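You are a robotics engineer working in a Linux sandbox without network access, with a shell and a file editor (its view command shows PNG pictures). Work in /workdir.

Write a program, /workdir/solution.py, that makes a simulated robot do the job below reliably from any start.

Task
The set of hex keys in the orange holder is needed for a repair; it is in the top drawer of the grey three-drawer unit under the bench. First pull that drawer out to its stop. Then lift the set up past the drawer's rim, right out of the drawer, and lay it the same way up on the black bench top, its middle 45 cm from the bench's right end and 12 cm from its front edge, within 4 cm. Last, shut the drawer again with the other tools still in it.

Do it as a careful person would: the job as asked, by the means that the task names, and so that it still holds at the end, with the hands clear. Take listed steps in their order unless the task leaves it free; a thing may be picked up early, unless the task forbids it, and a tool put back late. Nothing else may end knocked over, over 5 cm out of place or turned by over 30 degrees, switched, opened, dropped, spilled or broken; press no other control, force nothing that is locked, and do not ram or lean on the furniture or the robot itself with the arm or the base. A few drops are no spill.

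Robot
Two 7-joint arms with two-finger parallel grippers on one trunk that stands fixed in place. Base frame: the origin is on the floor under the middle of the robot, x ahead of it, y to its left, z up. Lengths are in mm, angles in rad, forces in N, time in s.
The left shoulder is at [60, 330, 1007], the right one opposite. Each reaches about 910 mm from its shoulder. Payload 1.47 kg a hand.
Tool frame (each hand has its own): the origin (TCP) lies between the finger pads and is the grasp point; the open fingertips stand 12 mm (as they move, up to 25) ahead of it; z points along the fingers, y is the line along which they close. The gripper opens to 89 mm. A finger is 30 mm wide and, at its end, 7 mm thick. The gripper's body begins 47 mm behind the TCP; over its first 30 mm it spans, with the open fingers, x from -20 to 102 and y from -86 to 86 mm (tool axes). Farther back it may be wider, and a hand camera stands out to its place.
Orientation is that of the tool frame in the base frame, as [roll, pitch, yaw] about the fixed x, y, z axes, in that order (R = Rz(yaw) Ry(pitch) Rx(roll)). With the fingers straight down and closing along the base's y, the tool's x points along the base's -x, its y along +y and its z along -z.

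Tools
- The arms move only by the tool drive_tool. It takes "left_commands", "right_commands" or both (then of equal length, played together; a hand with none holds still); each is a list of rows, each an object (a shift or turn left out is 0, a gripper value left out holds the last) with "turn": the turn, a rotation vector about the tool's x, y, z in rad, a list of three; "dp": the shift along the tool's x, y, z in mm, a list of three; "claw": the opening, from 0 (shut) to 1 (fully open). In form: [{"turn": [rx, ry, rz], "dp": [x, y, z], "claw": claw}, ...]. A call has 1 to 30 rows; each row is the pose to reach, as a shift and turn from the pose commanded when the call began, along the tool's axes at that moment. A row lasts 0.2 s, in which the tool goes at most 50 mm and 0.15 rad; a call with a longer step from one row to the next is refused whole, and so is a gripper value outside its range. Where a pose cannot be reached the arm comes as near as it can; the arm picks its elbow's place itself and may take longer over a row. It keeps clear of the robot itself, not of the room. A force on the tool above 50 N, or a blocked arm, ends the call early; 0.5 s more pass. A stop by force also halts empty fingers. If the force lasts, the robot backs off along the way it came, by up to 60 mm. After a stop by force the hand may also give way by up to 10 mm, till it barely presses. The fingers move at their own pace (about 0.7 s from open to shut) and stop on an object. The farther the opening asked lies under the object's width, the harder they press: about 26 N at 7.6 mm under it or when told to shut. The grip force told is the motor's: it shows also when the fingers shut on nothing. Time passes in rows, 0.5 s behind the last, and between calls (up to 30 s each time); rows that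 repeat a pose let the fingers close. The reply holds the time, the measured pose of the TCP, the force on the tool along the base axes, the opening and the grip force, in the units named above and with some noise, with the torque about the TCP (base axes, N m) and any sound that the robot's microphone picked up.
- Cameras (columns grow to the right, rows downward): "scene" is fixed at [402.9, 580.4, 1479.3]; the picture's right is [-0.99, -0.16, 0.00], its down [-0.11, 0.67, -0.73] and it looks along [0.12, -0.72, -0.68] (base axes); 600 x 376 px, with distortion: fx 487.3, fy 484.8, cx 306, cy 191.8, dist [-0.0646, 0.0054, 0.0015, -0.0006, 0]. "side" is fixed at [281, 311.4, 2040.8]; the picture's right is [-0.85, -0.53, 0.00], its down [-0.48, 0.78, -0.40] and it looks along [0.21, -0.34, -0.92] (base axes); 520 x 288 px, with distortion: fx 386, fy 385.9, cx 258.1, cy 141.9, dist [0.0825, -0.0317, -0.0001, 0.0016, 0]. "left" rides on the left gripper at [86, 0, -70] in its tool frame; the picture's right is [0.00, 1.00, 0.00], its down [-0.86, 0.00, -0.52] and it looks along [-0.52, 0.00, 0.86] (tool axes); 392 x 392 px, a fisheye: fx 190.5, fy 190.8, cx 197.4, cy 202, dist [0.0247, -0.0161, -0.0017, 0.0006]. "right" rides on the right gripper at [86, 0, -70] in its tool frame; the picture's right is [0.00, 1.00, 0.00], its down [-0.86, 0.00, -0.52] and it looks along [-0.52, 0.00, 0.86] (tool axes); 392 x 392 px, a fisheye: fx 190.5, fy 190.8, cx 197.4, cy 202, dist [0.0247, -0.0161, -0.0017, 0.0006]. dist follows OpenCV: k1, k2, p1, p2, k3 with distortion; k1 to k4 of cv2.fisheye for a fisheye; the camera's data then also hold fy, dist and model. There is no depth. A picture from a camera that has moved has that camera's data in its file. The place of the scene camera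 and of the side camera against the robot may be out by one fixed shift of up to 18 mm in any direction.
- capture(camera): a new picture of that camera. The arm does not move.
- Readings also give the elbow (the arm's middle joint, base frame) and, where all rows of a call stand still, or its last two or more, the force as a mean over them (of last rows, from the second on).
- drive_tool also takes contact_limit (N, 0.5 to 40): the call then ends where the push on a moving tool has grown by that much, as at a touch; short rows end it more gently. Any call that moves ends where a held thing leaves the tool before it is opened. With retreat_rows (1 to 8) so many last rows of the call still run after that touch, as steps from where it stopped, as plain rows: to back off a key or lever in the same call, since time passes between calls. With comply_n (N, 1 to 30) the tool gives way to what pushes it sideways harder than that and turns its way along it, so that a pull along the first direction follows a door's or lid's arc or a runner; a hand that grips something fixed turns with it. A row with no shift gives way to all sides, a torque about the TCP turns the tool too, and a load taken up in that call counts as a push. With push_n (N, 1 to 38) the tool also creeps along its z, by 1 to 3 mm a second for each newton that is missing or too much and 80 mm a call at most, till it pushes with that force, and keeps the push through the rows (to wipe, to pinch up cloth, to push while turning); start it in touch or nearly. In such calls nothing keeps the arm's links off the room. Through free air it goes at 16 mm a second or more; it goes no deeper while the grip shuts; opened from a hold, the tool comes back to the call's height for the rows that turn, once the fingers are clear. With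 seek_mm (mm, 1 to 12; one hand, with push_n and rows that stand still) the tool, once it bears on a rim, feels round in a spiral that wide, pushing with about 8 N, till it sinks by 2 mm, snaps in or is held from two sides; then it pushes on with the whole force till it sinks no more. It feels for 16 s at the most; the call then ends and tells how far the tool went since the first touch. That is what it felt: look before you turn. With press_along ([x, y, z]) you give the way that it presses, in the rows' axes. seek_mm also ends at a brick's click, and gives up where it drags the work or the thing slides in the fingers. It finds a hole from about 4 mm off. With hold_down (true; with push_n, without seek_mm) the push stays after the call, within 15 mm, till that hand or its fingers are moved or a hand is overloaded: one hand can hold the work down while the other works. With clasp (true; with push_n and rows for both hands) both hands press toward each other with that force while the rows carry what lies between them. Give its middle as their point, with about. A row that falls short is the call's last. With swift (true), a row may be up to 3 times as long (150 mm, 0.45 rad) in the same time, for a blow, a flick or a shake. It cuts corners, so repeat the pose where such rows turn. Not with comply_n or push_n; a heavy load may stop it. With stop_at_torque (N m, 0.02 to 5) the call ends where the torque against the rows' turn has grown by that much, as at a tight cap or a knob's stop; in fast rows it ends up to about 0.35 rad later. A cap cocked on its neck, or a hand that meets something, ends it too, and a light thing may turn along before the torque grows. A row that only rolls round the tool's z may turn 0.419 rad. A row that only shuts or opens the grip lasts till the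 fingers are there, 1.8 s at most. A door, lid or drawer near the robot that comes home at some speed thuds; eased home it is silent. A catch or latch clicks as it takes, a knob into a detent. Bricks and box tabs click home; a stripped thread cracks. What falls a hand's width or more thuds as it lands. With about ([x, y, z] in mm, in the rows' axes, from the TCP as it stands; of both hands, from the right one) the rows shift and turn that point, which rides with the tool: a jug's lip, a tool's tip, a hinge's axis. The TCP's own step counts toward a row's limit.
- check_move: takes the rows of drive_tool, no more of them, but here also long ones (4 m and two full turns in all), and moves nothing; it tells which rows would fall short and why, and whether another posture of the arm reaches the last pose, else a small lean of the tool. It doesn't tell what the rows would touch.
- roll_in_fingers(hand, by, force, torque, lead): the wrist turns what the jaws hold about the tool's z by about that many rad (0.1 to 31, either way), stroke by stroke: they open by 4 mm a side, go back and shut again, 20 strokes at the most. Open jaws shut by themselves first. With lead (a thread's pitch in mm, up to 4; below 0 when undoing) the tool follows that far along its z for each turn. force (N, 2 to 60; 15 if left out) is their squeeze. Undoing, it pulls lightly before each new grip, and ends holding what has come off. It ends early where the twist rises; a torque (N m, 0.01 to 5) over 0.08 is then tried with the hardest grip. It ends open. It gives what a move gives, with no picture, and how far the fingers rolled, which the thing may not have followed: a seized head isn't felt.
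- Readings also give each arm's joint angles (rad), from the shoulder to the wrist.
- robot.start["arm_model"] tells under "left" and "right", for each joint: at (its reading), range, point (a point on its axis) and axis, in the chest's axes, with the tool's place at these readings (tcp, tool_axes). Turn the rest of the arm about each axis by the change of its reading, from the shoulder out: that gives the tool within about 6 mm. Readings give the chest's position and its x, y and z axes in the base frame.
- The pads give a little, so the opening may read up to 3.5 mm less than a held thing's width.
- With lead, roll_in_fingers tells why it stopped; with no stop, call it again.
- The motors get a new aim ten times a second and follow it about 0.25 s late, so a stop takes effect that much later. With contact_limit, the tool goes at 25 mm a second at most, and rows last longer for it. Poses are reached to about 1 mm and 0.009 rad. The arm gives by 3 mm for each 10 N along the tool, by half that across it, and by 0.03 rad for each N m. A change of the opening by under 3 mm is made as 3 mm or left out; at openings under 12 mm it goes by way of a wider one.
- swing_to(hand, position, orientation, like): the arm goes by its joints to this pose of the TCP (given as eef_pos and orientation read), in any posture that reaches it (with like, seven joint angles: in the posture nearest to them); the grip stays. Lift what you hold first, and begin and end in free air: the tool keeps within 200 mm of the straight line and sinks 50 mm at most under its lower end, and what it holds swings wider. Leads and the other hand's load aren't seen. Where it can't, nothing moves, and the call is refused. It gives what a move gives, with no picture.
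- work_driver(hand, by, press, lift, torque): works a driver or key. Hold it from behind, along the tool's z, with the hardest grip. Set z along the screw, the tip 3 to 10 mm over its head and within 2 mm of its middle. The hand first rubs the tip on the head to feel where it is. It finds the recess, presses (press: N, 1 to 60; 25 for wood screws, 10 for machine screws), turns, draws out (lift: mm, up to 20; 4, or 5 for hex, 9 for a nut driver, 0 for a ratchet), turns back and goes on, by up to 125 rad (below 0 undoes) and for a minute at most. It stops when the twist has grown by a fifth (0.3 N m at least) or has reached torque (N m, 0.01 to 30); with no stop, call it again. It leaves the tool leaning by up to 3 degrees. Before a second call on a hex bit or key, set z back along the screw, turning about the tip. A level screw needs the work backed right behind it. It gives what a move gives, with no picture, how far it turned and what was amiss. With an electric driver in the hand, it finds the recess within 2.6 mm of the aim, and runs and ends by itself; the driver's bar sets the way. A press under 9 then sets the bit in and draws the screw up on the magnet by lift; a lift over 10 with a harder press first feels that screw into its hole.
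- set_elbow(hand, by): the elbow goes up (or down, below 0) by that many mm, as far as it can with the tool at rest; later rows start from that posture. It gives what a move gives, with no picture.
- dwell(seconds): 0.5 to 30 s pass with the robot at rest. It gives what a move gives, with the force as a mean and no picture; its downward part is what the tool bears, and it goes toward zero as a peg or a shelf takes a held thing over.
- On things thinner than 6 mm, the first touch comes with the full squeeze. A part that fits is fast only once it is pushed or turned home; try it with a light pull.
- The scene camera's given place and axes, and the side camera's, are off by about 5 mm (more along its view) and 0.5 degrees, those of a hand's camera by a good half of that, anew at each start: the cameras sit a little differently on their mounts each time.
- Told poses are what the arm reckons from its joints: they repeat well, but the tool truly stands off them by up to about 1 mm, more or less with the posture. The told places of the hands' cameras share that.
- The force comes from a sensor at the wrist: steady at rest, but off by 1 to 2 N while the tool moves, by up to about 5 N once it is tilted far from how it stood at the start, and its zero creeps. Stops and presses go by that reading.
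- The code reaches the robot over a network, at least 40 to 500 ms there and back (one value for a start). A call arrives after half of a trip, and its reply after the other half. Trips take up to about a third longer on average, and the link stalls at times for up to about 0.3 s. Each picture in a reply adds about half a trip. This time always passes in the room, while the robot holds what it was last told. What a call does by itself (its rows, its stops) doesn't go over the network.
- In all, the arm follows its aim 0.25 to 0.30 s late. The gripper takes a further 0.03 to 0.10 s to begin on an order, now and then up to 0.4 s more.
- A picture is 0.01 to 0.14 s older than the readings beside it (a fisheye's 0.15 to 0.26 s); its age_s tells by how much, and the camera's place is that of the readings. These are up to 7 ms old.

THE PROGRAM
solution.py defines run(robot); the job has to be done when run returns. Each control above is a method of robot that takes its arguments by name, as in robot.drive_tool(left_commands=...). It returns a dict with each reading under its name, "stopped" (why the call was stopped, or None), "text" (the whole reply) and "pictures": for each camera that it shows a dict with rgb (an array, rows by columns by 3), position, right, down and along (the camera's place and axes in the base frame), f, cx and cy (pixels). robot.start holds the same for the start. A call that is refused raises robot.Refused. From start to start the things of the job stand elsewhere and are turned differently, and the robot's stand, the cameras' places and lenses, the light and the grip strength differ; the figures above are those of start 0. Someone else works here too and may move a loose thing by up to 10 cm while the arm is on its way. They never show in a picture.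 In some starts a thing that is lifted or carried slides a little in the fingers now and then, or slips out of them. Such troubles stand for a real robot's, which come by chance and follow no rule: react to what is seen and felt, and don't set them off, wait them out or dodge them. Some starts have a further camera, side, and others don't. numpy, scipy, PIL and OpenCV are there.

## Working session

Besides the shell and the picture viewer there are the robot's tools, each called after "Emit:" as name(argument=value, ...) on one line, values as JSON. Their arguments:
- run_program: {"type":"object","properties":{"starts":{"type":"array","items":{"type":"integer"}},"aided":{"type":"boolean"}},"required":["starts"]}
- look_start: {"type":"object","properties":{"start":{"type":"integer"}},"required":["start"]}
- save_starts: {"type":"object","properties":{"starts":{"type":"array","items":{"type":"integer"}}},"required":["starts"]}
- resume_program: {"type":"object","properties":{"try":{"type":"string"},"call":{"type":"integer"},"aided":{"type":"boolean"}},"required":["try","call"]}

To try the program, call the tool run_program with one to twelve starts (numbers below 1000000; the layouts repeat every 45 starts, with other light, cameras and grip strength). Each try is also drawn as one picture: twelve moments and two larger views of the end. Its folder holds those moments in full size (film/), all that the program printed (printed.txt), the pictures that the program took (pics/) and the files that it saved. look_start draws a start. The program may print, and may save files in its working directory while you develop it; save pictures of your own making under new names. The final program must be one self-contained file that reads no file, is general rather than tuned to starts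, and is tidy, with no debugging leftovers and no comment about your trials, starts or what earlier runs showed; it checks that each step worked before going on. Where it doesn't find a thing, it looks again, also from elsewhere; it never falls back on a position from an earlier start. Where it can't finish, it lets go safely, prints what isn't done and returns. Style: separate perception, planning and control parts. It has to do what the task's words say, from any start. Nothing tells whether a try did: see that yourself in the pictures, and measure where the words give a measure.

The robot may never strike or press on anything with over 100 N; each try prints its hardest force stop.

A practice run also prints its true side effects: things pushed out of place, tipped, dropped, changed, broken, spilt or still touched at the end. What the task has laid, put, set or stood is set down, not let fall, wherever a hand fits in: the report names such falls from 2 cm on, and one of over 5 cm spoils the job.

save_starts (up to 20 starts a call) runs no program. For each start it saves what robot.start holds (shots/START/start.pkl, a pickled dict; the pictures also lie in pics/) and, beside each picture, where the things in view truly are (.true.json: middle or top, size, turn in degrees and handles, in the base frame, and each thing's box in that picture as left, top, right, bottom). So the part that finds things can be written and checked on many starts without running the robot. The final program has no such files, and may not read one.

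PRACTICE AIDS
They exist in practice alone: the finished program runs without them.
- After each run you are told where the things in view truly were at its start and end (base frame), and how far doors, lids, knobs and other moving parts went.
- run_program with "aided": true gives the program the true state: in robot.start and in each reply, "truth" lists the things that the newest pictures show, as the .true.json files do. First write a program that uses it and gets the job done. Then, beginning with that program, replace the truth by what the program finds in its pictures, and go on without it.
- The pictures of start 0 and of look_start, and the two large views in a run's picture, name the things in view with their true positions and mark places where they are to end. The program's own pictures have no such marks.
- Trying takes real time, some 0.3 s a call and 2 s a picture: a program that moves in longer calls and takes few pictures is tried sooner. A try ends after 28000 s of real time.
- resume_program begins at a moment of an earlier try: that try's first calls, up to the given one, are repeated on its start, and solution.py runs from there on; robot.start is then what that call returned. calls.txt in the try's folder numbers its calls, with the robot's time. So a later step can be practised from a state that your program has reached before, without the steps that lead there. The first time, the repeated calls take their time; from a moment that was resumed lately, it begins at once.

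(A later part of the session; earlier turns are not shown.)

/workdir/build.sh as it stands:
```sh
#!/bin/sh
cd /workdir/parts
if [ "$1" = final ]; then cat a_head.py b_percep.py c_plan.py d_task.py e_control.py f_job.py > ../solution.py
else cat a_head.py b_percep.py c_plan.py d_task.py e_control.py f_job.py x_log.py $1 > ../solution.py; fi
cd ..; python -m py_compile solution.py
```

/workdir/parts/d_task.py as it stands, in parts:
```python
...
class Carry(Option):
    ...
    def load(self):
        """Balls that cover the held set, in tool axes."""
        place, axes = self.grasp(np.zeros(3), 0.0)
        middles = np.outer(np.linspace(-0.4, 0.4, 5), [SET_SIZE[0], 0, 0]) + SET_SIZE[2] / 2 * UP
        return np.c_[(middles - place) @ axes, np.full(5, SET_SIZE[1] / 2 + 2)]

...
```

Emit:
run_program(starts=[32,33,34,35,36,37], aided=false)

```text
start 32: the program ran to its end; ended at 197 s after 118 calls; force stops 0; side effects: none; picture: runs/017_start32/film.png
truly, at the start (base frame, mm): top drawer unit drawer middle [981.0, -20.0, 554.0], slid to 0.0 (shut 0.0, open 455.0); right bench end top [870.0, -150.0, 800.0], turned -90.0 degrees
truly, at the end (base frame, mm): top drawer unit drawer middle [981.0, -20.0, 554.0], slid to -0.0 (shut 0.0, open 455.0); hex key set middle [839.0, 51.0, 814.0], turned 130.0 degrees; right bench end top [870.0, -150.0, 800.0], turned -90.0 degrees
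truly, parts that move: top drawer unit drawer slides from 0 (shut) to 455 (open) mm: 0 at the start, 0 to 455 on the way, -0 at the end; kitchen scale tare button slides from 0 (shut) to 2 (open) mm: -0 at the start, -0 to -0 on the way, -0 at the end; charge button slides from 0 (shut) to 2 (open) mm: -0 at the start, -0 to -0 on the way, -0 at the end; middle drawer unit drawer slides from 0 (shut) to 455 (open) mm: 0 at the start, 0 to 0 on the way, 0 at the end; cooling fan rotor turns from 0 (shut) to 360 (open) degrees: -0 at the start, -0 to -0 on the way, -0 at the end; battery test button slides from 0 (shut) to 2 (open) mm: -0 at the start, -0 to -0 on the way, -0 at the end; right charger contact slides from 0 (shut) to 3 (open) mm: -0 at the start, -0 to -0 on the way, -0 at the end; left charger contact slides from 0 (shut) to 3 (open) mm: -0 at the start, -0 to -0 on the way, -0 at the end
Done: the set lies on the bench and the drawer is shut.

start 33: the program ran to its end; ended at 231 s after 120 calls; force stops 0; side effects: none; picture: runs/017_start33/film.png
truly, at the start (base frame, mm): top drawer unit drawer middle [981.0, -70.0, 554.0], slid to 0.0 (shut 0.0, open 455.0); right bench end top [870.0, -200.0, 800.0], turned -90.0 degrees
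truly, at the end (base frame, mm): top drawer unit drawer middle [981.0, -70.0, 554.0], slid to 0.0 (shut 0.0, open 455.0); hex key set middle [842.0, 0.0, 814.0], turned 50.0 degrees; right bench end top [870.0, -200.0, 800.0], turned -90.0 degrees
truly, parts that move: top drawer unit drawer slides from 0 (shut) to 455 (open) mm: 0 at the start, 0 to 455 on the way, 0 at the end; kitchen scale tare button slides from 0 (shut) to 2 (open) mm: -0 at the start, -0 to -0 on the way, -0 at the end; charge button slides from 0 (shut) to 2 (open) mm: -0 at the start, -0 to -0 on the way, -0 at the end; middle drawer unit drawer slides from 0 (shut) to 455 (open) mm: 0 at the start, 0 to 0 on the way, 0 at the end; cooling fan rotor turns from 0 (shut) to 360 (open) degrees: -0 at the start, -0 to -0 on the way, -0 at the end; battery test button slides from 0 (shut) to 2 (open) mm: -0 at the start, -0 to -0 on the way, -0 at the end
Done: the set lies on the bench and the drawer is shut.

start 34: the program ran to its end; ended at 317 s after 225 calls; force stops 0; side effects: hex key set was dropped, not set down; hex key set was let fall 6 cm into its place; picture: runs/017_start34/film.png
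truly, at the start (base frame, mm): top drawer unit drawer middle [981.0, -20.0, 554.0], slid to 0.0 (shut 0.0, open 455.0); right bench end top [870.0, -150.0, 800.0], turned -90.0 degrees
truly, at the end (base frame, mm): top drawer unit drawer middle [526.0, -20.0, 554.0], slid to 455.0 (shut 0.0, open 455.0); hex key set middle [623.0, 49.0, 555.0], turned -10.0 degrees; right bench end top [870.0, -150.0, 800.0], turned -90.0 degrees
truly, parts that move: top drawer unit drawer slides from 0 (shut) to 455 (open) mm: 0 at the start, 0 to 455 on the way, 455 at the end; kitchen scale tare button slides from 0 (shut) to 2 (open) mm: -0 at the start, -0 to -0 on the way, -0 at the end; middle drawer unit drawer slides from 0 (shut) to 455 (open) mm: 0 at the start, 0 to 0 on the way, 0 at the end; charge button slides from 0 (shut) to 2 (open) mm: -0 at the start, -0 to -0 on the way, -0 at the end; cooling fan rotor turns from 0 (shut) to 360 (open) degrees: -0 at the start, -0 to -0 on the way, -0 at the end; battery test button slides from 0 (shut) to 2 (open) mm: -0 at the start, -0 to -0 on the way, -0 at the end
Stopped: no arm gets the set to its place. Not done: laying the set on the bench, shutting the drawer, making sure of how the set lies, getting the hands clear.

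start 35: the program ran to its end; ended at 232 s after 117 calls; force stops 0; side effects: none; picture: runs/017_start35/film.png
truly, at the start (base frame, mm): top drawer unit drawer middle [1031.0, -120.0, 554.0], slid to 0.1 (shut 0.0, open 455.0); right bench end top [920.0, -250.0, 800.0], turned -90.0 degrees
truly, at the end (base frame, mm): top drawer unit drawer middle [1031.0, -120.0, 554.0], slid to -0.0 (shut 0.0, open 455.0); hex key set middle [890.0, -47.0, 814.0], turned 24.0 degrees; right bench end top [920.0, -250.0, 800.0], turned -90.0 degrees
truly, parts that move: top drawer unit drawer slides from 0 (shut) to 455 (open) mm: 0.1 at the start, -0 to 455 on the way, -0 at the end; kitchen scale tare button slides from 0 (shut) to 2 (open) mm: -0 at the start, -0 to -0 on the way, -0 at the end; middle drawer unit drawer slides from 0 (shut) to 455 (open) mm: 0 at the start, 0 to 0 on the way, 0 at the end; charge button slides from 0 (shut) to 2 (open) mm: -0 at the start, -0 to -0 on the way, -0 at the end; cooling fan rotor turns from 0 (shut) to 360 (open) degrees: -0 at the start, -0 to -0 on the way, -0 at the end; battery test button slides from 0 (shut) to 2 (open) mm: -0 at the start, -0 to -0 on the way, -0 at the end
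Done: the set lies on the bench and the drawer is shut.

start 36: the program ran to its end; ended at 225 s after 117 calls; force stops 0; side effects: none; picture: runs/017_start36/film.png
truly, at the start (base frame, mm): top drawer unit drawer middle [981.0, -120.0, 554.0], slid to 0.0 (shut 0.0, open 455.0); right bench end top [870.0, -250.0, 800.0], turned -90.0 degrees; repair ticket middle [820.0, -330.0, 800.0], turned -85.0 degrees
truly, at the end (base frame, mm): top drawer unit drawer middle [981.0, -120.0, 554.0], slid to 0.0 (shut 0.0, open 455.0); hex key set middle [842.0, -49.0, 814.0], turned -130.0 degrees; right bench end top [870.0, -250.0, 800.0], turned -90.0 degrees
truly, parts that move: top drawer unit drawer slides from 0 (shut) to 455 (open) mm: 0 at the start, 0 to 455 on the way, 0 at the end; kitchen scale tare button slides from 0 (shut) to 2 (open) mm: -0 at the start, -0 to -0 on the way, -0 at the end; charge button slides from 0 (shut) to 2 (open) mm: -0 at the start, -0 to -0 on the way, -0 at the end; cooling fan rotor turns from 0 (shut) to 360 (open) degrees: -0 at the start, -0 to -0 on the way, -0 at the end; battery test button slides from 0 (shut) to 2 (open) mm: -0 at the start, -0 to -0 on the way, -0 at the end; middle drawer unit drawer slides from 0 (shut) to 455 (open) mm: 0 at the start, 0 to 0 on the way, 0 at the end; right charger contact slides from 0 (shut) to 3 (open) mm: -0 at the start, -0 to -0 on the way, -0 at the end; left charger contact slides from 0 (shut) to 3 (open) mm: -0 at the start, -0 to -0 on the way, -0 at the end
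Done: the set lies on the bench and the drawer is shut.

start 37: the program ran to its end; ended at 231 s after 131 calls; force stops 0; side effects: none; picture: runs/017_start37/film.png
truly, at the start (base frame, mm): top drawer unit drawer middle [881.0, 30.0, 554.0], slid to 0.0 (shut 0.0, open 455.0); right bench end top [770.0, -100.0, 800.0], turned -90.0 degrees; repair ticket middle [720.0, -180.0, 800.0], turned -85.0 degrees
truly, at the end (base frame, mm): top drawer unit drawer middle [881.0, 30.0, 554.0], slid to 0.0 (shut 0.0, open 455.0); hex key set middle [741.0, 105.0, 814.0], turned -130.0 degrees; right bench end top [770.0, -100.0, 800.0], turned -90.0 degrees
truly, parts that move: top drawer unit drawer slides from 0 (shut) to 455 (open) mm: 0 at the start, 0 to 455 on the way, 0 at the end; kitchen scale tare button slides from 0 (shut) to 2 (open) mm: -0 at the start, -0 to -0 on the way, -0 at the end; charge button slides from 0 (shut) to 2 (open) mm: -0 at the start, -0 to -0 on the way, -0 at the end; cooling fan rotor turns from 0 (shut) to 360 (open) degrees: -0 at the start, -0 to -0 on the way, -0 at the end; middle drawer unit drawer slides from 0 (shut) to 455 (open) mm: 0 at the start, 0 to 0 on the way, 0 at the end; right charger contact slides from 0 (shut) to 3 (open) mm: -0 at the start, -0 to -0 on the way, -0 at the end; left charger contact slides from 0 (shut) to 3 (open) mm: -0 at the start, -0 to -0 on the way, -0 at the end; battery test button slides from 0 (shut) to 2 (open) mm: -0 at the start, -0 to -0 on the way, -0 at the end
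Done: the set lies on the bench and the drawer is shut.
```

View /workdir/runs/017_start34/film.png

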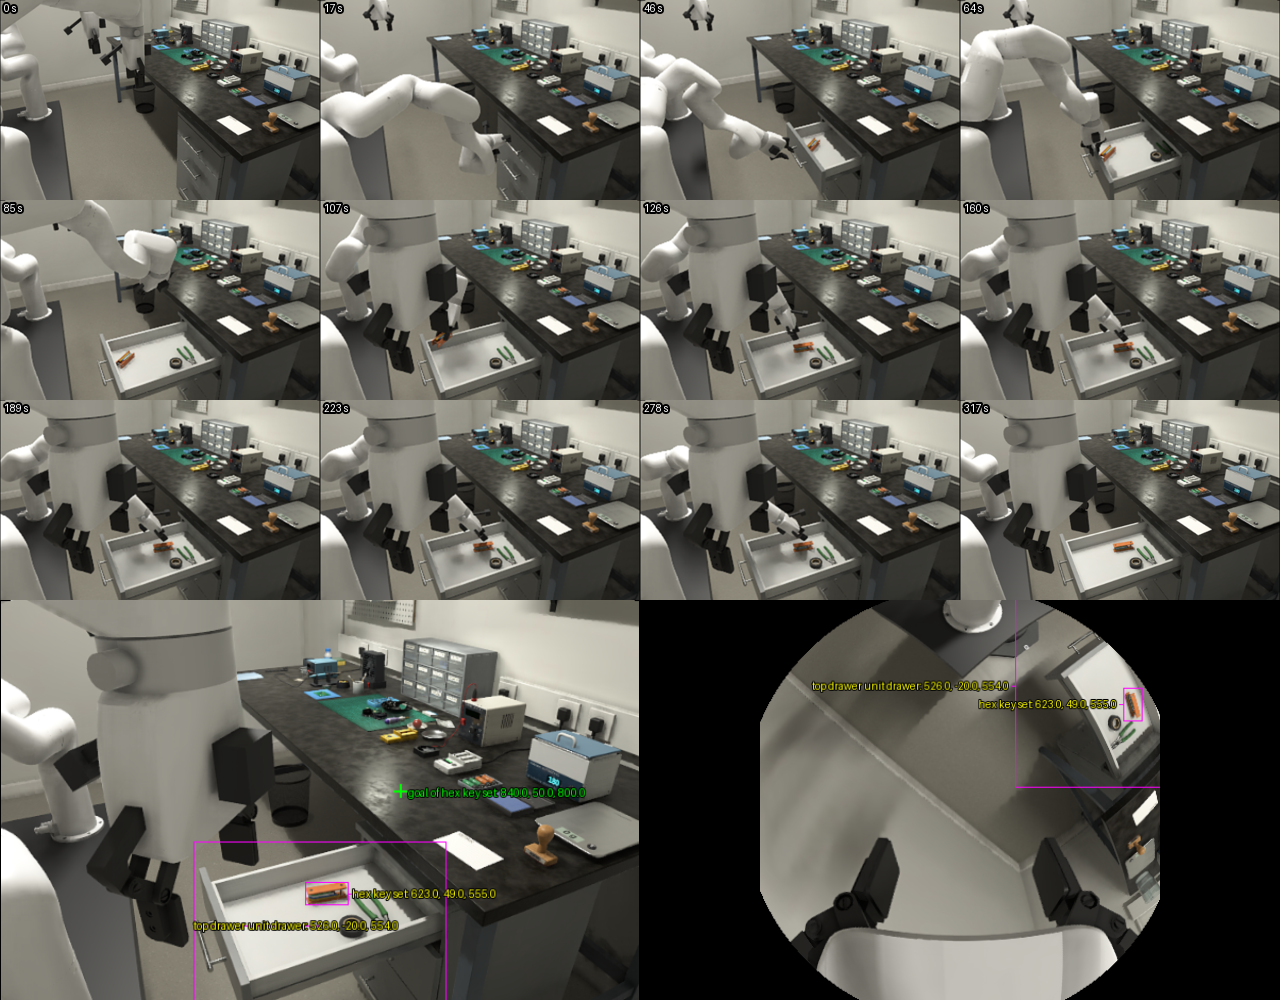

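```bash
cd /workdir && ls runs/017_start34 runs/017_start34/pics runs/017_start34/film; cut -c1-220 runs/017_start34/calls.txt | sed -n 55,230p
```

```text
runs/017_start34:
calls.txt
film
film.png
pics
printed.txt
solution.py

runs/017_start34/film:
00_0s.png
01_17s.png
02_46s.png
03_64s.png
04_85s.png
05_107s.png
06_126s.png
07_160s.png
08_189s.png
09_223s.png
10_278s.png
11_317s.png

runs/017_start34/pics:
000_left.json
000_left.png
000_right.json
000_right.png
000_scene.json
000_scene.png
000_side.json
000_side.png
006_right.json
006_right.png
009_right.json
009_right.png
019_right.json
019_right.png
022_right.json
022_right.png
060_right.json
060_right.png
073_left.json
073_left.png
078_left.json
078_left.png
088_left.json
088_left.png
093_left.json
093_left.png
101_left.json
101_left.png
106_left.json
106_left.png
111_left.json
111_left.png
116_left.json
116_left.png
120_left.json
120_left.png
126_left.json
126_left.png
131_left.json
131_left.png
135_left.json
135_left.png
141_left.json
141_left.png
145_left.json
145_left.png
150_left.json
150_left.png
156_left.json
156_left.png
160_left.json
160_left.png
165_left.json
165_left.png
170_left.json
170_left.png
175_left.json
175_left.png
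179_left.json
179_left.png
185_left.json
185_left.png
189_left.json
189_left.png
193_left.json
193_left.png
199_left.json
199_left.png
203_left.json
203_left.png
208_left.json
208_left.png
213_left.json
213_left.png
217_left.json
217_left.png
222_left.json
222_left.png
227_left.json
227_left.png
232_left.json
232_left.png
236_left.json
236_left.png
241_left.json
241_left.png
246_left.json
246_left.png
250_left.json
250_left.png
255_left.json
255_left.png
55 95.1 s swing_to
56 95.3 s check_move
57 96.4 s dwell
58 96.5 s capture
59 98.2 s drive_tool
60 101.6 s drive_tool
61 102.7 s dwell
62 102.8 s capture
63 105.2 s drive_tool
64 107.0 s drive_tool
65 109.1 s drive_tool
66 111.8 s drive_tool
67 113.1 s drive_tool
68 114.3 s drive_tool
69 115.4 s dwell
70 115.5 s capture
71 117.4 s swing_to
72 118.6 s drive_tool
73 119.7 s dwell
74 119.8 s capture
75 123.1 s drive_tool
76 124.6 s swing_to
77 126.2 s swing_to
78 127.7 s swing_to
79 127.8 s check_move
80 128.9 s dwell
81 129.0 s capture
82 129.9 s drive_tool
83 133.3 s drive_tool
84 134.4 s dwell
85 134.5 s capture
86 136.4 s drive_tool
87 137.5 s drive_tool
88 138.7 s drive_tool
89 139.8 s dwell
90 139.9 s capture
91 143.3 s swing_to
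92 143.4 s check_move
93 144.5 s dwell
94 144.6 s capture
95 145.5 s drive_tool
96 149.0 s drive_tool
97 150.1 s dwell
98 150.2 s capture
99 152.3 s drive_tool
100 153.3 s drive_tool
101 154.6 s drive_tool
102 155.7 s dwell
103 155.8 s capture
104 159.1 s swing_to
105 159.2 s check_move
106 160.3 s dwell
107 160.4 s capture
108 161.7 s drive_tool
109 165.2 s drive_tool
110 166.2 s dwell
111 166.3 s capture
112 168.9 s drive_tool
113 170.1 s drive_tool
114 171.5 s drive_tool
115 172.6 s dwell
116 172.7 s capture
117 176.3 s swing_to
118 176.4 s check_move
119 177.5 s dwell
120 177.6 s capture
121 178.6 s drive_tool
122 182.0 s drive_tool
123 183.1 s dwell
124 183.2 s capture
125 185.6 s drive_tool
126 186.6 s drive_tool
127 187.8 s drive_tool
128 188.9 s dwell
129 189.0 s capture
130 192.8 s swing_to
131 193.0 s check_move
132 194.1 s dwell
133 194.2 s capture
134 195.1 s drive_tool
135 198.6 s drive_tool
136 199.6 s dwell
137 199.7 s capture
138 202.3 s drive_tool
139 203.3 s drive_tool
140 204.6 s drive_tool
141 205.6 s dwell
142 205.7 s capture
143 209.7 s swing_to
144 209.9 s check_move
145 211.0 s dwell
146 211.1 s capture
147 212.0 s drive_tool
148 215.4 s drive_tool
149 216.5 s dwell
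150 216.6 s capture
151 219.2 s drive_tool
152 220.4 s drive_tool
153 221.6 s drive_tool
154 222.7 s dwell
155 222.8 s capture
156 227.1 s swing_to
157 227.3 s check_move
158 228.3 s dwell
159 228.4 s capture
160 229.4 s drive_tool
161 232.8 s drive_tool
162 233.9 s dwell
163 234.0 s capture
164 236.1 s drive_tool
165 237.4 s drive_tool
166 238.7 s drive_tool
167 239.8 s dwell
168 239.9 s capture
169 243.6 s swing_to
170 243.8 s check_move
171 244.9 s dwell
172 245.0 s capture
173 245.9 s drive_tool
174 249.4 s drive_tool
175 250.5 s dwell
176 250.6 s capture
177 252.7 s drive_tool
178 253.8 s drive_tool
179 255.0 s drive_tool
180 256.1 s dwell
181 256.2 s capture
182 261.1 s swing_to
183 261.2 s check_move
184 262.3 s dwell
185 262.4 s capture
186 263.4 s drive_tool
187 266.8 s drive_tool
188 267.9 s dwell
189 268.0 s capture
190 270.1 s drive_tool
191 271.4 s drive_tool
192 272.8 s drive_tool
193 273.8 s dwell
194 273.9 s capture
195 278.1 s swing_to
196 278.3 s check_move
197 279.4 s dwell
198 279.4 s capture
199 280.4 s drive_tool
200 283.8 s drive_tool
201 284.9 s dwell
202 285.0 s capture
203 287.6 s drive_tool
204 288.8 s drive_tool
205 290.0 s drive_tool
206 291.1 s dwell
207 291.2 s capture
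208 295.2 s swing_to
209 295.4 s check_move
210 296.5 s dwell
211 296.6 s capture
212 297.6 s drive_tool
213 301.1 s drive_tool
214 302.2 s dwell
215 302.3 s capture
216 304.4 s drive_tool
217 305.4 s drive_tool
218 306.8 s drive_tool
219 307.9 s dwell
220 308.0 s capture
221 309.6 s swing_to
222 311.2 s swing_to
223 313.5 s swing_to
224 315.1 s swing_to
225 316.8 s swing_to
```

```bash
cd /workdir && cat parts/x_log.py; cat lg.sh; python - <<'E'
from PIL import Image
n=['073_left','078_left','088_left','093_left','101_left','106_left']
ims=[Image.open(f'runs/017_start34/pics/{k}.png').resize((588,588),Image.LANCZOS) for k in n]
W=Image.new('RGB',(588*3,588*2))
for i,im in enumerate(ims): W.paste(im,(588*(i%3),588*(i//3)))
W.save('tmp/v.png')
E
```

```text
# ---- development only: logging
import pickle
np.set_printoptions(precision=1, suppress=True, linewidth=200)
_log = open('log.txt', 'w'); TRUTH = {}; _views = []
def log(*a): print(*a, file=_log, flush=True)
class Spy:
    def __init__(s, robot):
        s._r = robot; s.start = robot.start; s.Refused = robot.Refused; s.n = 0
        for t in robot.start.get('truth', []): TRUTH[t['name']] = t
    def __getattr__(s, name):
        def f(**k):
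            s.n += 1
            try: r = getattr(s._r, name)(**k)
            except s.Refused as e:
                log(s.n, name, 'REFUSED', e); raise
            for t in r.get('truth', []) or []: TRUTH[t['name']] = t
            side = k.get('hand') or k.get('camera') or ('left' if 'left_commands' in k else 'right' if 'right_commands' in k else None)
            if name == 'check_move': log(s.n, name, side, r['text'][:300])
            elif name == 'capture': log(s.n, name, side)
            elif name != 'dwell':
                rows = k.get(side + '_commands')
                what = f"dev {np.abs(np.array(r[side + '_joint angles']) - k['like']).max():.2f}" if name == 'swing_to' else f"{len(rows)} {({a: np.round(b, 2).tolist() for a, b in rows[-1].items()})} {k.get('contact_limit', '')}"
                log(s.n, r['time'], name, side, what, 'p', r[side + '_eef_pos'], 'F', r[side + '_contact_force'], 'T', r[side + '_ft_torque'], 'o', r[side + '_opening'], r[side + '_gripper_force'], (r['stopped'] or '')[:110],
                    [l for l in r['text'].split('\n') if not l.startswith(('left', 'right', 'chest', 'time')) and 'stopped' not in l and 'stops so far' not in l] or '')
            return r
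        return f
_view_of = Hand.view_of
def view_of(s, picture):
    balls = s.arm.balls(s.posture, tool_balls(s.opening))
    _views.append(dict(picture=picture, balls=balls, n=s.rig.robot.n, truth=dict(TRUTH), pose=s.pose, opening=s.opening))
    v = _view_of(s, picture); v.index = len(_views) - 1
    return v
Hand.view_of = view_of
_calls = []
def spy(name):
    f = globals()[name]
    def g(views, *a, **k):
        r = f(views, *a, **k); vs = views if isinstance(views, list) else [views]
        _calls.append((name, [v.index for v in vs], [vars(x).copy() if hasattr(x, '__dict__') else x for x in a])); log('  >>', name, [v.index for v in vs], r, *([{k: v for k, v in TRUTH.get('hex key set', {}).items() if k in ('centre', 'yaw', 'tilt')}] if name == 'find_set' else [])); return r
    globals()[name] = g
def spy_method(cls, name, show=False):
    f = getattr(cls, name)
    def g(s, *a, **k):
        log('==', name, *[f'tilt {x.tilt} along {x.along} swivel {np.degrees(x.swivel):.0f} cost {x.cost:.1f} site {x.site}' for x in a if isinstance(x, Carry)], 'out', s.drawer and round(s.drawer.out, 1))
        _trail.append(name)
        return f(s, *a, **k)
    setattr(cls, name, g)
_trail = []
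_run = run
def run(robot):
    for name in ('spot_drawer_unit', 'measure_bench', 'find_handle', 'find_set'): spy(name)
    for name in ('survey_bench', 'go_to_drawer', 'look_at_drawer', 'locate_set', 'regrips', 'nudge_set', 'take_set', 'bring_set'): spy_method(Job, name)
    try: _run(Spy(robot))
    finally:
        pickle.dump((_views, _calls), open('views.pkl', 'wb')); print(' '.join(''.join(w[0] for w in n.split('_')) for n in _trail))
#!/bin/sh
grep -v "swing_to\|capture" runs/$1/log.txt | sed -e "s/'turn': \[-\?0.0, -\?0.0, -\?0.0\]//; s/np.float64//; s/array//g; s/the force on the tool changed by as much as was asked.*/TOUCH/" | cut -c1-${2:-210}
```

View /workdir/tmp/v.png

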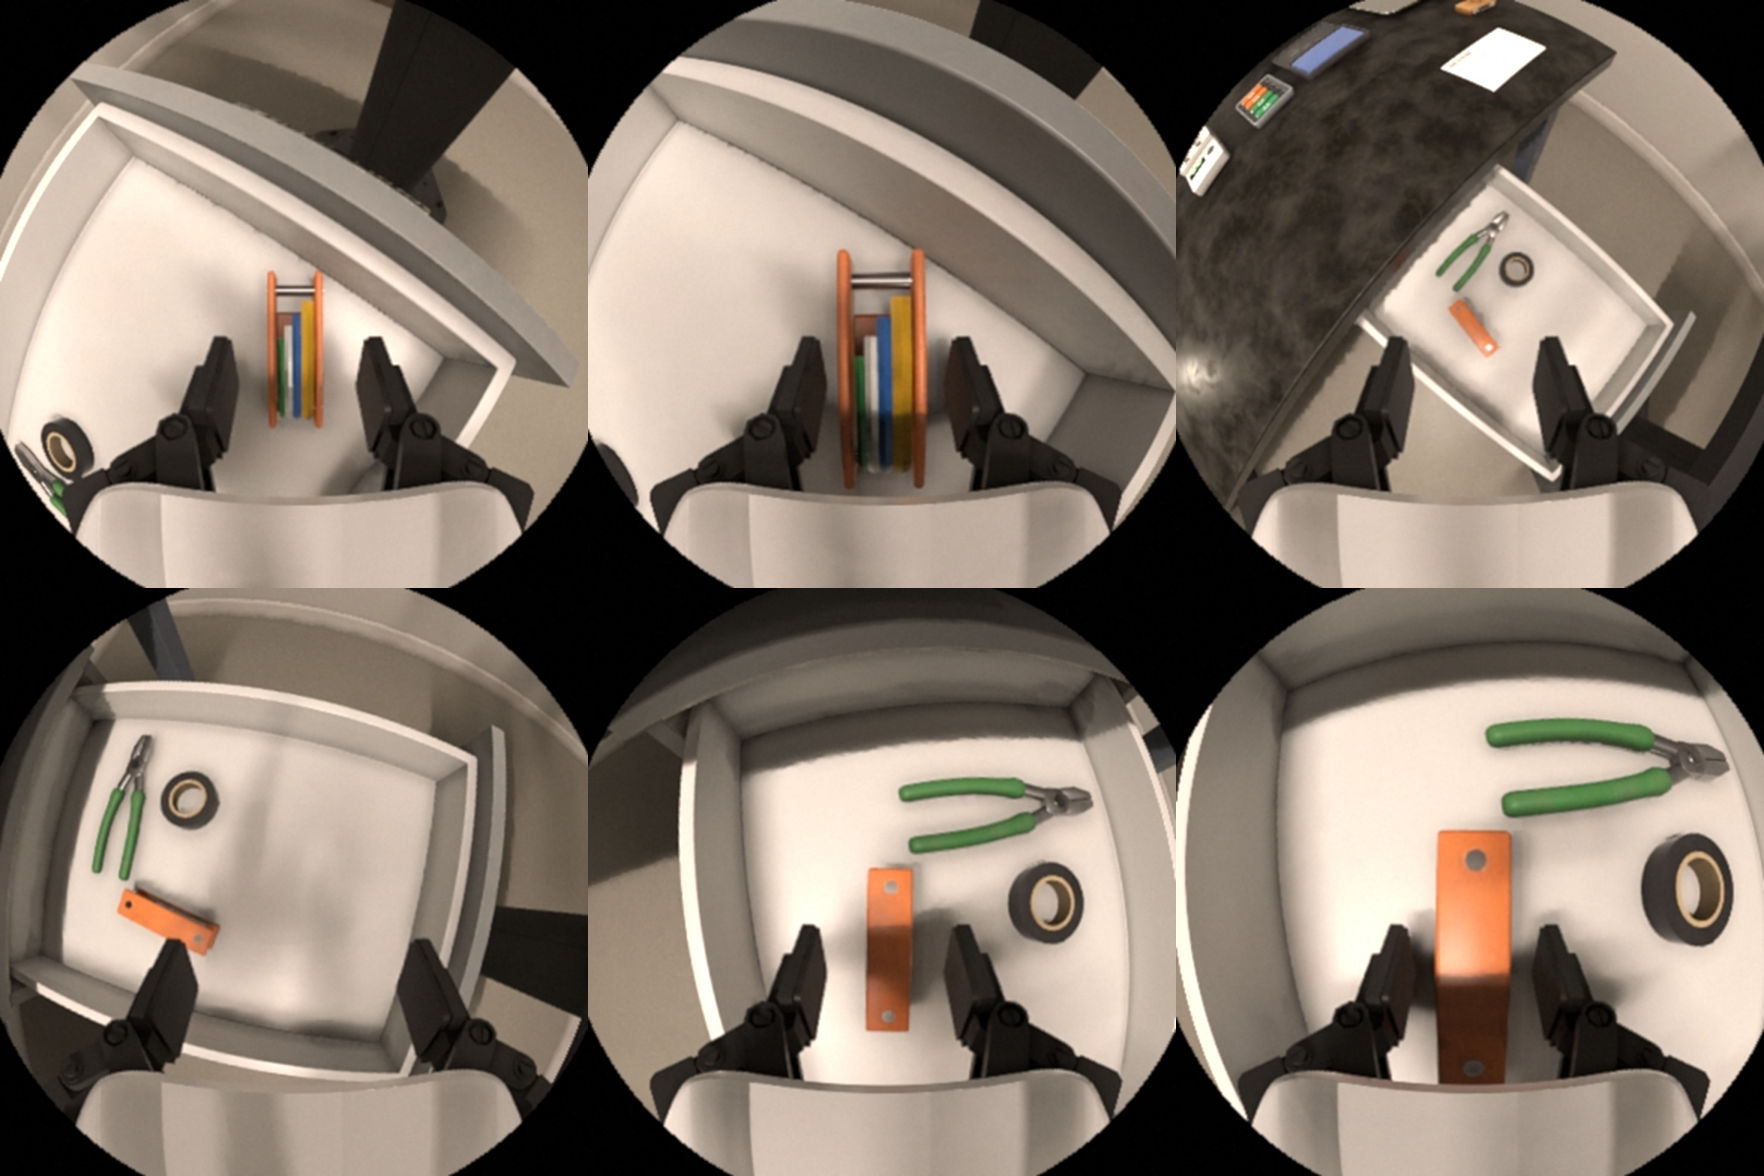

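```bash
cd /workdir && ./build.sh && cat parts/x_fault.py | head -60; cat parts/x_drag.py; cat ed.py; cat dev.py | head -60; cat t21.py
```

```text
_n = {}
def first(name):
    _n[name] = _n.get(name, 0) + 1
    return _n[name] == 1
_s0 = spot_drawer_unit
def spot_drawer_unit(views): return None if first('spot') else _s0(views)
_h0 = Job.sight_handle
def _sight(s):
    h = _h0(s)
    return h + [0, 0, 0] + 22 * UP - 8 * s.drawer.inward if first('handle') else h
Job.sight_handle = _sight
_d0 = delivery_options
def delivery_options(bench, drawer, keys):
    if first('deliver'): return []
    if 'bring_set' in _trail and first('off'): return _d0(replace(bench, corner=bench.at(-35, 50, 0)), drawer, keys)
    return _d0(bench, drawer, keys)

def _run(robot):
    job = Job(robot)
    job.bench = Bench(np.array([670.4, -398.7, 797.7]), -0.0015); job.drawer = Drawer(np.array([690.8, -20.9, 569.]), -0.0015, 454.9)
    job.rig.hands[0].parked = True
    job.locate_set(False)
    hand, nudge = job.rig.begin(job.rig.choices(nudge_options(job.bench, job.drawer, job.keys), job.room), job.room)
    job.see_set(hand)
    print(nudge.poses[1][0], nudge.poses[2][0])
    hand.set_down(nudge.poses[1])
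    hand.view()
    p, R = hand.pose; d = nudge.poses[2][0] - nudge.poses[1][0]
    rows = [row_to((p, R), p, R)] * 8 + [row_to((p, R), p + d * k / 14, R) for k in range(1, 15)]
    hand._drive(rows, push_n=6)
    job.see_set(hand)
    hand.shift(HOVER * UP)
    job.see_set(hand)
def sub(path, old, new):
    path='/workdir/parts/'+path
    s=open(path).read(); assert s.count(old)==1,(path,old,s.count(old)); open(path,'w').write(s.replace(old,new))
def between(path, first, last, new):
    path='/workdir/parts/'+path
    s=open(path).read(); i=s.index(first); j=s.index(last,i) if last else len(s); open(path,'w').write(s[:i]+new+s[j:])
import json, cv2, numpy as np
class Cam:
    def __init__(s, d):
        s.p=np.array(d['position'],float); s.R=np.array([d['right'],d['down'],d['along']],float)
        u,_,v=np.linalg.svd(s.R); s.R=u@v
        s.K=np.array([[d['f'],0,d['cx']],[0,d.get('fy',d['f']),d['cy']],[0,0,1.]]); s.d=np.array(d.get('dist',[0]*5),float); s.fish=d.get('model')=='fisheye'
        s.rgb=d.get('rgb')
    def proj(s,P):
        P=np.asarray(P,float); c=(P-s.p)@s.R.T
        if s.fish:
            r=np.hypot(c[...,0],c[...,1]); t=np.arctan2(r,c[...,2]); k=s.d
            td=t*(1+k[0]*t**2+k[1]*t**4+k[2]*t**6+k[3]*t**8); xy=c[...,:2]*(td/np.maximum(r,1e-9))[...,None]
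        else:
            x=c[...,0]/c[...,2]; y=c[...,1]/c[...,2]; r2=x*x+y*y; k1,k2,p1,p2,k3=s.d
            f=1+k1*r2+k2*r2**2+k3*r2**3
            xy=np.stack([x*f+2*p1*x*y+p2*(r2+2*x*x), y*f+p1*(r2+2*y*y)+2*p2*x*y],-1)
        return xy*[s.K[0,0],s.K[1,1]]+s.K[:2,2]
    def ray(s,uv):
        uv=np.asarray(uv,float).reshape(-1,1,2)
        xy=(cv2.fisheye.undistortPoints(uv,s.K,s.d) if s.fish else cv2.undistortPoints(uv,s.K,s.d)).reshape(-1,2)
        d=np.c_[xy,np.ones(len(xy))]@s.R
        return d/np.linalg.norm(d,axis=1,keepdims=True)
    def onz(s,uv,z,ax=2):
        d=s.ray(uv); return s.p+d*((z-s.p[ax])/d[:,ax])[:,None]
def load(f):
    f=f.rsplit('.png',1)[0]
    d=json.load(open(f+'.json')); d['rgb']=cv2.imread(f+'.png')[...,::-1].copy(); return d
def tri(obs):
    A=np.zeros((3,3)); b=np.zeros(3)
    for c,uv in obs:
        d=c.ray(uv)[0]; M=np.eye(3)-np.outer(d,d); A+=M; b+=M@c.p
    P=np.linalg.solve(A,b)
    return P.round(1),[float(np.linalg.norm(c.proj(P)-uv).round(1)) for c,uv in obs]
import sys,pickle,time,types
exec(open('solution.py').read()) if False else None
for f in ('a_head','b_percep','c_plan','d_task','e_control','f_job'): exec(open(f'parts/{f}.py').read())
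import glob,json
def truth(i):
    th={}
    for f in glob.glob(f'shots/{i}/pics/*.true.json'):
        for t in json.load(open(f))['things']: th[t['name']]=t
    d=th['top drawer unit drawer']; inw=-unit(d['axis']); return np.array(d['handles'][0],float), np.arctan2(inw[1],inw[0])
def make(i):
    s=pickle.load(open(f'shots/{i}/start.pkl','rb')); h,yaw=truth(i)
    job=Job(types.SimpleNamespace(start=s)); d=Drawer(h,yaw); job.bench=Bench(d.at(-22,-380,230),yaw); job.drawer=replace(d,out=455)
    job.first_seen=KeySet(job.drawer.at(160,45,-33),yaw); return job
if __name__=='__main__':
    mode=sys.argv[1]
    for i in map(int,sys.argv[2:]):
        job=make(i); d=job.drawer; cache={}
        dl=job.deliveries
        def cached(keys,chance=0.0):
            k=(*np.round(keys.foot),round(keys.yaw,2))
            if k not in cache: cache[k]=dl(keys,chance)
            return cache[k]
        job.deliveries=cached
        grid=[(x,y) for x,y in ((95,45),(110,20),(125,70),(160,20),(215,70),(160,135),(250,-40))] if mode=='front' else [(360,45),(410,45),(460,45)]
        for x,y in grid:
            row=[]
            for a in (0,30,60,80,100,120,150):
                k=KeySet(d.at(x,y,-33),d.yaw+np.radians(a)); c=base_to_local(d.origin,d.yaw,k.corners)
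                if c[:,0].min()<68 or np.abs(c[:,1]).max()>163: row.append('  . '); continue
                job.keys=k; job.first_seen=k if mode=='front' else job.first_seen
                for name,ch in zip('DRN',job.moves_for_set(0)):
                    if ch: row.append(f'{name}{ch[0][1].cost:3.1f}'); break
                else: row.append('XXXX')
            print(i,x,y,*row,flush=True)
```

Emit:
run_program(starts=[34,79], aided=true)

```text
start 34: the program ran to its end; ended at 210 s after 118 calls; force stops 0; side effects: none; picture: runs/018_start34/film.png
truly, at the start (base frame, mm): top drawer unit drawer middle [981.0, -20.0, 554.0], slid to 0.0 (shut 0.0, open 455.0); right bench end top [870.0, -150.0, 800.0], turned -90.0 degrees
truly, at the end (base frame, mm): top drawer unit drawer middle [981.0, -20.0, 554.0], slid to -0.0 (shut 0.0, open 455.0); hex key set middle [844.0, 53.0, 814.0], turned -25.0 degrees; right bench end top [870.0, -150.0, 800.0], turned -90.0 degrees
truly, parts that move: top drawer unit drawer slides from 0 (shut) to 455 (open) mm: 0 at the start, 0 to 455 on the way, -0 at the end; kitchen scale tare button slides from 0 (shut) to 2 (open) mm: -0 at the start, -0 to -0 on the way, -0 at the end; charge button slides from 0 (shut) to 2 (open) mm: -0 at the start, -0 to -0 on the way, -0 at the end; middle drawer unit drawer slides from 0 (shut) to 455 (open) mm: 0 at the start, 0 to 0 on the way, 0 at the end; cooling fan rotor turns from 0 (shut) to 360 (open) degrees: -0 at the start, -0 to -0 on the way, -0 at the end; battery test button slides from 0 (shut) to 2 (open) mm: -0 at the start, -0 to -0 on the way, -0 at the end; right charger contact slides from 0 (shut) to 3 (open) mm: -0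 at the start, -0 to -0 on the way, -0 at the end; left charger contact slides from 0 (shut) to 3 (open) mm: -0 at the start, -0 to -0 on the way, -0 at the end
Done: the set lies on the bench and the drawer is shut.
sb gtd gtd ls ts bs gtd gtd lad ls

start 79: the program ran to its end; ended at 229 s after 137 calls; force stops 0; side effects: none; picture: runs/018_start79/film.png
truly, at the start (base frame, mm): top drawer unit drawer middle [981.0, -20.0, 554.0], slid to 0.0 (shut 0.0, open 455.0); right bench end top [870.0, -150.0, 800.0], turned -90.0 degrees
truly, at the end (base frame, mm): top drawer unit drawer middle [981.0, -20.0, 554.0], slid to 0.0 (shut 0.0, open 455.0); hex key set middle [843.0, 53.0, 814.0], turned -25.0 degrees; right bench end top [870.0, -150.0, 800.0], turned -90.0 degrees
truly, parts that move: top drawer unit drawer slides from 0 (shut) to 455 (open) mm: 0 at the start, 0 to 455 on the way, 0 at the end; kitchen scale tare button slides from 0 (shut) to 2 (open) mm: -0 at the start, -0 to -0 on the way, -0 at the end; charge button slides from 0 (shut) to 2 (open) mm: -0 at the start, -0 to -0 on the way, -0 at the end; middle drawer unit drawer slides from 0 (shut) to 455 (open) mm: 0 at the start, 0 to 0 on the way, 0 at the end; cooling fan rotor turns from 0 (shut) to 360 (open) degrees: -0 at the start, -0 to -0 on the way, -0 at the end; ultrasonic start button slides from 0 (shut) to 2 (open) mm: -0 at the start, -0 to -0 on the way, -0 at the end; right charger contact slides from 0 (shut) to 3 (open) mm: -0 at the start, -0 to -0 on the way, -0 at the end; left charger contact slides from 0 (shut) to 3 (open) mm: -0 at the start, -0 to -0 on the way, -0 at the end
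Done: the set lies on the bench and the drawer is shut.
sb gtd gtd ls ts bs ls ts bs gtd gtd lad ls
```

```bash
cd /workdir && ./lg.sh 018_start34 230 | sed -n '/== take_set/,/== go_to_drawer/p'; echo; ./lg.sh 018_start79 260 | sed -n '/== take_set/,/== go_to_drawer/p'; python - <<'E'
import json
for k in ('073','078','088'):
    d=json.load(open(f'runs/017_start34/pics/{k}_left.json')); print(k,d['position'],d['along'],d['right'])
E
```

```text
== take_set tilt 35 along 0 swivel 121 cost 1.2 site [845.3  53.3 796.3] out 456.0
  >> find_set [7] KeySet(foot=([414.3,  39.4, 537.5]), yaw=(0.5911724755004759), keys_up=np.True_) {'centre': [414.0, 39.0, 551.0], 'yaw': -146.0, 'tilt': 0}
59 99.8 drive_tool left 1 {'dp': [1.47, 3.22, 1.79], 'turn': [-0.0, 0.01, 0.0]}  p [419.4, 43.0, 641.1] F [0.4, -0.1, 0.4] T [0.04, 0.02, -0.02] o 54.0 0.1  
60 104.0 drive_tool left 3 {'dp': [-40.96, -0.24, 55.71], 'turn': [-0.0, -0.01, 0.0]} 5 p [420.4, 43.4, 572.8] F [0.4, -0.2, 0.6] T [0.06, 0.0, -0.02] o 54.0 0.1  
  >> find_set [8] KeySet(foot=([414.5,  39.7, 537.5]), yaw=(0.5891411286547495), keys_up=np.True_) {'centre': [414.0, 39.0, 551.0], 'yaw': -146.0, 'tilt': 0}
63 106.9 drive_tool left 5 {'claw': 0.0}  p [420.6, 43.4, 572.9] F [0.5, -0.2, 0.8] T [0.07, 0.04, -0.02] o 36.1 20.6  
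== bring_set tilt 35 along 0 swivel 121 cost 1.2 site [845.3  53.3 796.3] out 456.0
64 108.8 drive_tool left 6 {'dp': [73.66, 0.25, -105.98], 'turn': [0.0, 0.0, -0.01]}  p [419.9, 43.7, 701.1] F [0.4, -0.3, -1.3] T [0.08, 0.0, -0.04] o 36.1 21.1  
65 110.8 drive_tool left 7 {'dp': [9.79, -43.65, -115.16], 'turn': [0.36, -0.01, -0.52]}  p [493.3, 40.4, 801.3] F [-0.1, -0.1, -1.4] T [0.06, -0.04, 0.01] o 36.1 21.1  
66 113.7 drive_tool left 11 {'dp': [-9.55, -103.39, -86.99], 'turn': [0.61, 0.0, -0.87]}  p [610.2, 59.6, 866.9] F [-0.9, 0.0, -1.5] T [0.05, -0.08, 0.06] o 36.1 20.8  
67 116.3 drive_tool left 10 {'dp': [124.24, -170.18, 88.03], 'turn': [0.24, -0.0, -0.34]}  p [838.0, 57.8, 866.8] F [-0.8, 0.1, -1.2] T [0.01, -0.04, 0.03] o 36.1 21.2  
68 117.8 drive_tool left 1 {'dp': [-11.74, 1.14, 18.67], 'turn': [-0.01, 0.0, -0.0]} 4 p [838.4, 55.7, 845.0] F [-0.8, 0.0, -1.3] T [0.02, -0.05, 0.04] o 36.1 20.7  
69 120.0 drive_tool left 22 {'dp': [-19.77, -0.85, 27.94], } 4 p [838.6, 55.5, 838.6] F [-0.6, -0.1, -0.8] T [0.04, -0.04, 0.04] o 36.1 21.3 stopped in row 8 (left hand): TOUCH
70 121.1 drive_tool left 1 {'claw': 0.61}  p [838.7, 55.4, 838.8] F [-0.9, 0.1, 0.6] T [0.0, -0.07, 0.04] o 53.5 0.0  
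71 123.1 drive_tool left 3 {'dp': [40.04, 0.09, -57.42], }  p [838.6, 56.3, 908.0] F [-0.8, -0.1, 0.4] T [0.02, -0.07, 0.05] o 53.5 0.0  
  >> find_set [9] KeySet(foot=([846.5,  52.3, 796.3]), yaw=(2.7295787767421187), keys_up=np.True_) {'centre': [844.0, 53.0, 814.0], 'yaw': -25.0, 'tilt': 0}
== go_to_drawer out 456.0

== take_set tilt 35 along 0 swivel 122 cost 1.2 site [844.5  52.1 798.7] out 455.2
  >> find_set [7] KeySet(foot=([415.4,  33.9, 537.4]), yaw=(0.6095101427887022), keys_up=np.True_) {'centre': [414.0, 39.0, 551.0], 'yaw': -146.0, 'tilt': 0}
59 99.2 drive_tool left 1 {'dp': [2.43, -4.28, 2.1], 'turn': [0.01, -0.0, -0.03]}  p [421.7, 38.0, 641.9] F [0.0, 0.2, 0.4] T [0.01, -0.02, 0.02] o 54.0 0.0  
60 102.6 drive_tool left 3 {'dp': [-40.32, -0.16, 57.23], } 5 p [422.5, 38.4, 571.6] F [-0.1, 0.3, 0.6] T [0.01, -0.04, 0.03] o 54.0 0.1  
  >> find_set [8] KeySet(foot=([415. ,  33.2, 537.4]), yaw=(0.5769469194661037), keys_up=np.True_) {'centre': [414.0, 39.0, 551.0], 'yaw': -146.0, 'tilt': 0}
63 105.5 drive_tool left 5 {'claw': 0.0}  p [421.7, 38.4, 571.8] F [0.0, 0.2, 0.6] T [0.0, 0.01, -0.01] o 35.9 27.7  
== bring_set tilt 35 along 0 swivel 122 cost 1.2 site [844.5  52.1 798.7] out 455.2
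64 107.5 drive_tool left 6 {'dp': [74.09, 0.06, -106.94], 'turn': [0.0, 0.01, -0.0]}  p [421.9, 38.9, 701.6] F [0.0, 0.3, -1.3] T [0.01, -0.04, 0.03] o 35.9 27.3  
65 109.4 drive_tool left 7 {'dp': [11.18, -39.13, -116.49], 'turn': [0.36, -0.01, -0.51]}  p [491.2, 40.3, 803.8] F [-0.3, 0.0, -1.3] T [0.07, -0.06, 0.03] o 35.9 28.1  
66 112.3 drive_tool left 11 {'dp': [-8.38, -105.95, -85.71], 'turn': [0.6, -0.0, -0.86]}  p [600.0, 57.2, 863.4] F [-0.5, 0.2, 0.4] T [0.02, -0.04, 0.03] o 0.0 22.0 stopped in row 11 (left hand): the held thing left the tool; the commanded pose is now the meas
67 113.5 drive_tool left 1 {'claw': 0.61}  p [600.0, 57.3, 863.5] F [-0.4, 0.0, 0.4] T [0.04, -0.04, 0.03] o 54.0 0.1  
68 114.6 drive_tool left 3 {'dp': [40.04, -0.09, -57.42], }  p [599.5, 57.6, 933.0] F [-0.2, 0.3, 0.1] T [-0.02, -0.03, 0.0] o 54.0 0.0  
  >> find_set [9] None {'centre': [593.0, 48.0, 551.0], 'yaw': -64.0, 'tilt': 0}
== locate_set out 455.2
72 118.6 drive_tool left 1 {'claw': 1.0}  p [499.8, 18.9, 737.1] F [-0.5, 0.1, 0.7] T [0.05, -0.06, 0.04] o 88.8 0.0  
  >> find_set [10] KeySet(foot=([596.4,  46.4, 537.4]), yaw=(2.0017822011818693), keys_up=np.True_) {'centre': [593.0, 48.0, 551.0], 'yaw': -64.0, 'tilt': 0}
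75 124.0 drive_tool left 1 {'claw': 0.61}  p [499.8, 18.9, 737.0] F [-0.4, 0.2, 0.4] T [0.02, -0.05, 0.03] o 54.0 0.0  
77 check_move left every row is in reach
== take_set tilt 35 along 22 swivel 40 cost 2.0 site [844.5  52.1 798.7] out 455.2
  >> find_set [11] KeySet(foot=([599.3,  46.6, 537.4]), yaw=(2.0196795869086457), keys_up=np.True_) {'centre': [593.0, 48.0, 551.0], 'yaw': -64.0, 'tilt': 0}
80 127.3 drive_tool left 1 {'dp': [0.68, -3.22, 0.97], 'turn': [0.01, 0.0, -0.02]}  p [606.2, 33.8, 640.9] F [-0.5, 0.1, 0.5] T [0.05, -0.06, 0.05] o 54.0 0.1  
81 130.7 drive_tool left 3 {'dp': [-39.89, 0.41, 56.31], 'turn': [0.0, -0.01, 0.0]} 5 p [605.2, 33.5, 572.1] F [-0.2, 0.7, 0.6] T [-0.02, 0.0, -0.01] o 54.0 0.1  
  >> find_set [12] KeySet(foot=([598.3,  46.3, 537.4]), yaw=(2.0430329449500024), keys_up=np.True_) {'centre': [593.0, 48.0, 551.0], 'yaw': -64.0, 'tilt': 0}
84 133.7 drive_tool left 5 {'claw': 0.0}  p [605.2, 33.5, 572.2] F [-0.1, 0.1, 0.5] T [0.04, 0.01, 0.0] o 35.9 26.7  
== bring_set tilt 35 along 22 swivel 40 cost 2.0 site [844.5  52.1 798.7] out 455.2
85 135.6 drive_tool left 6 {'dp': [74.73, -0.53, -106.0], }  p [605.8, 33.5, 701.9] F [-0.4, 0.3, -1.4] T [-0.02, -0.05, 0.02] o 35.9 26.8  
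86 137.7 drive_tool left 7 {'dp': [28.34, 101.53, -104.16], 'turn': [0.11, -0.0, -0.17]}  p [498.1, 22.4, 803.9] F [0.4, -0.1, -1.1] T [0.03, 0.03, -0.02] o 35.9 26.9  
87 139.9 drive_tool left 7 {'dp': [86.11, -116.19, -20.13], 'turn': [0.2, 0.01, -0.28]}  p [626.6, 45.0, 869.5] F [-0.3, 0.4, -2.0] T [-0.05, -0.06, -0.01] o 35.9 26.8  
88 142.4 drive_tool left 10 {'dp': [158.37, -126.47, 110.99], 'turn': [0.08, 0.0, -0.11]}  p [857.5, 45.1, 870.2] F [0.0, 0.2, -1.7] T [-0.02, -0.04, -0.01] o 35.9 27.0  
89 143.9 drive_tool left 1 {'dp': [-13.43, -0.84, 18.64], 'turn': [0.0, -0.0, -0.01]} 4 p [858.2, 45.7, 846.2] F [-0.2, 0.3, -1.7] T [-0.02, -0.05, -0.02] o 35.9 27.2  
90 146.7 drive_tool left 21 {'dp': [-19.53, 0.1, 26.58], 'turn': [-0.01, -0.01, 0.0]} 4 p [857.9, 45.5, 835.2] F [0.5, 0.1, -0.1] T [-0.1, -0.1, -0.02] o 35.9 27.2 stopped in row 11 (left hand): TOUCH
91 147.6 drive_tool left 1 {'claw': 0.61}  p [858.5, 46.3, 835.4] F [0.0, 0.1, 0.2] T [0.0, 0.0, -0.01] o 54.4 0.1  
92 149.7 drive_tool left 3 {'dp': [40.04, -0.09, -57.42], }  p [858.0, 46.2, 904.0] F [-0.2, -0.2, 0.0] T [0.03, -0.04, 0.02] o 54.4 0.2  
  >> find_set [13] KeySet(foot=([846. ,  55.5, 798.7]), yaw=(2.7314110243638567), keys_up=np.True_) {'centre': [843.0, 53.0, 814.0], 'yaw': -25.0, 'tilt': 0}
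== go_to_drawer out 455.2
073 [398.4, 30.0, 748.3] [-0.0538, -0.0388, -0.9978] [-0.5584, 0.8296, -0.0021]
078 [396.4, 28.2, 678.5] [-0.0617, -0.0352, -0.9975] [-0.5508, 0.8346, 0.0046]
088 [630.7, 39.2, 1045.0] [0.0499, -0.0586, -0.997] [-0.7576, -0.6527, 0.0004]
```

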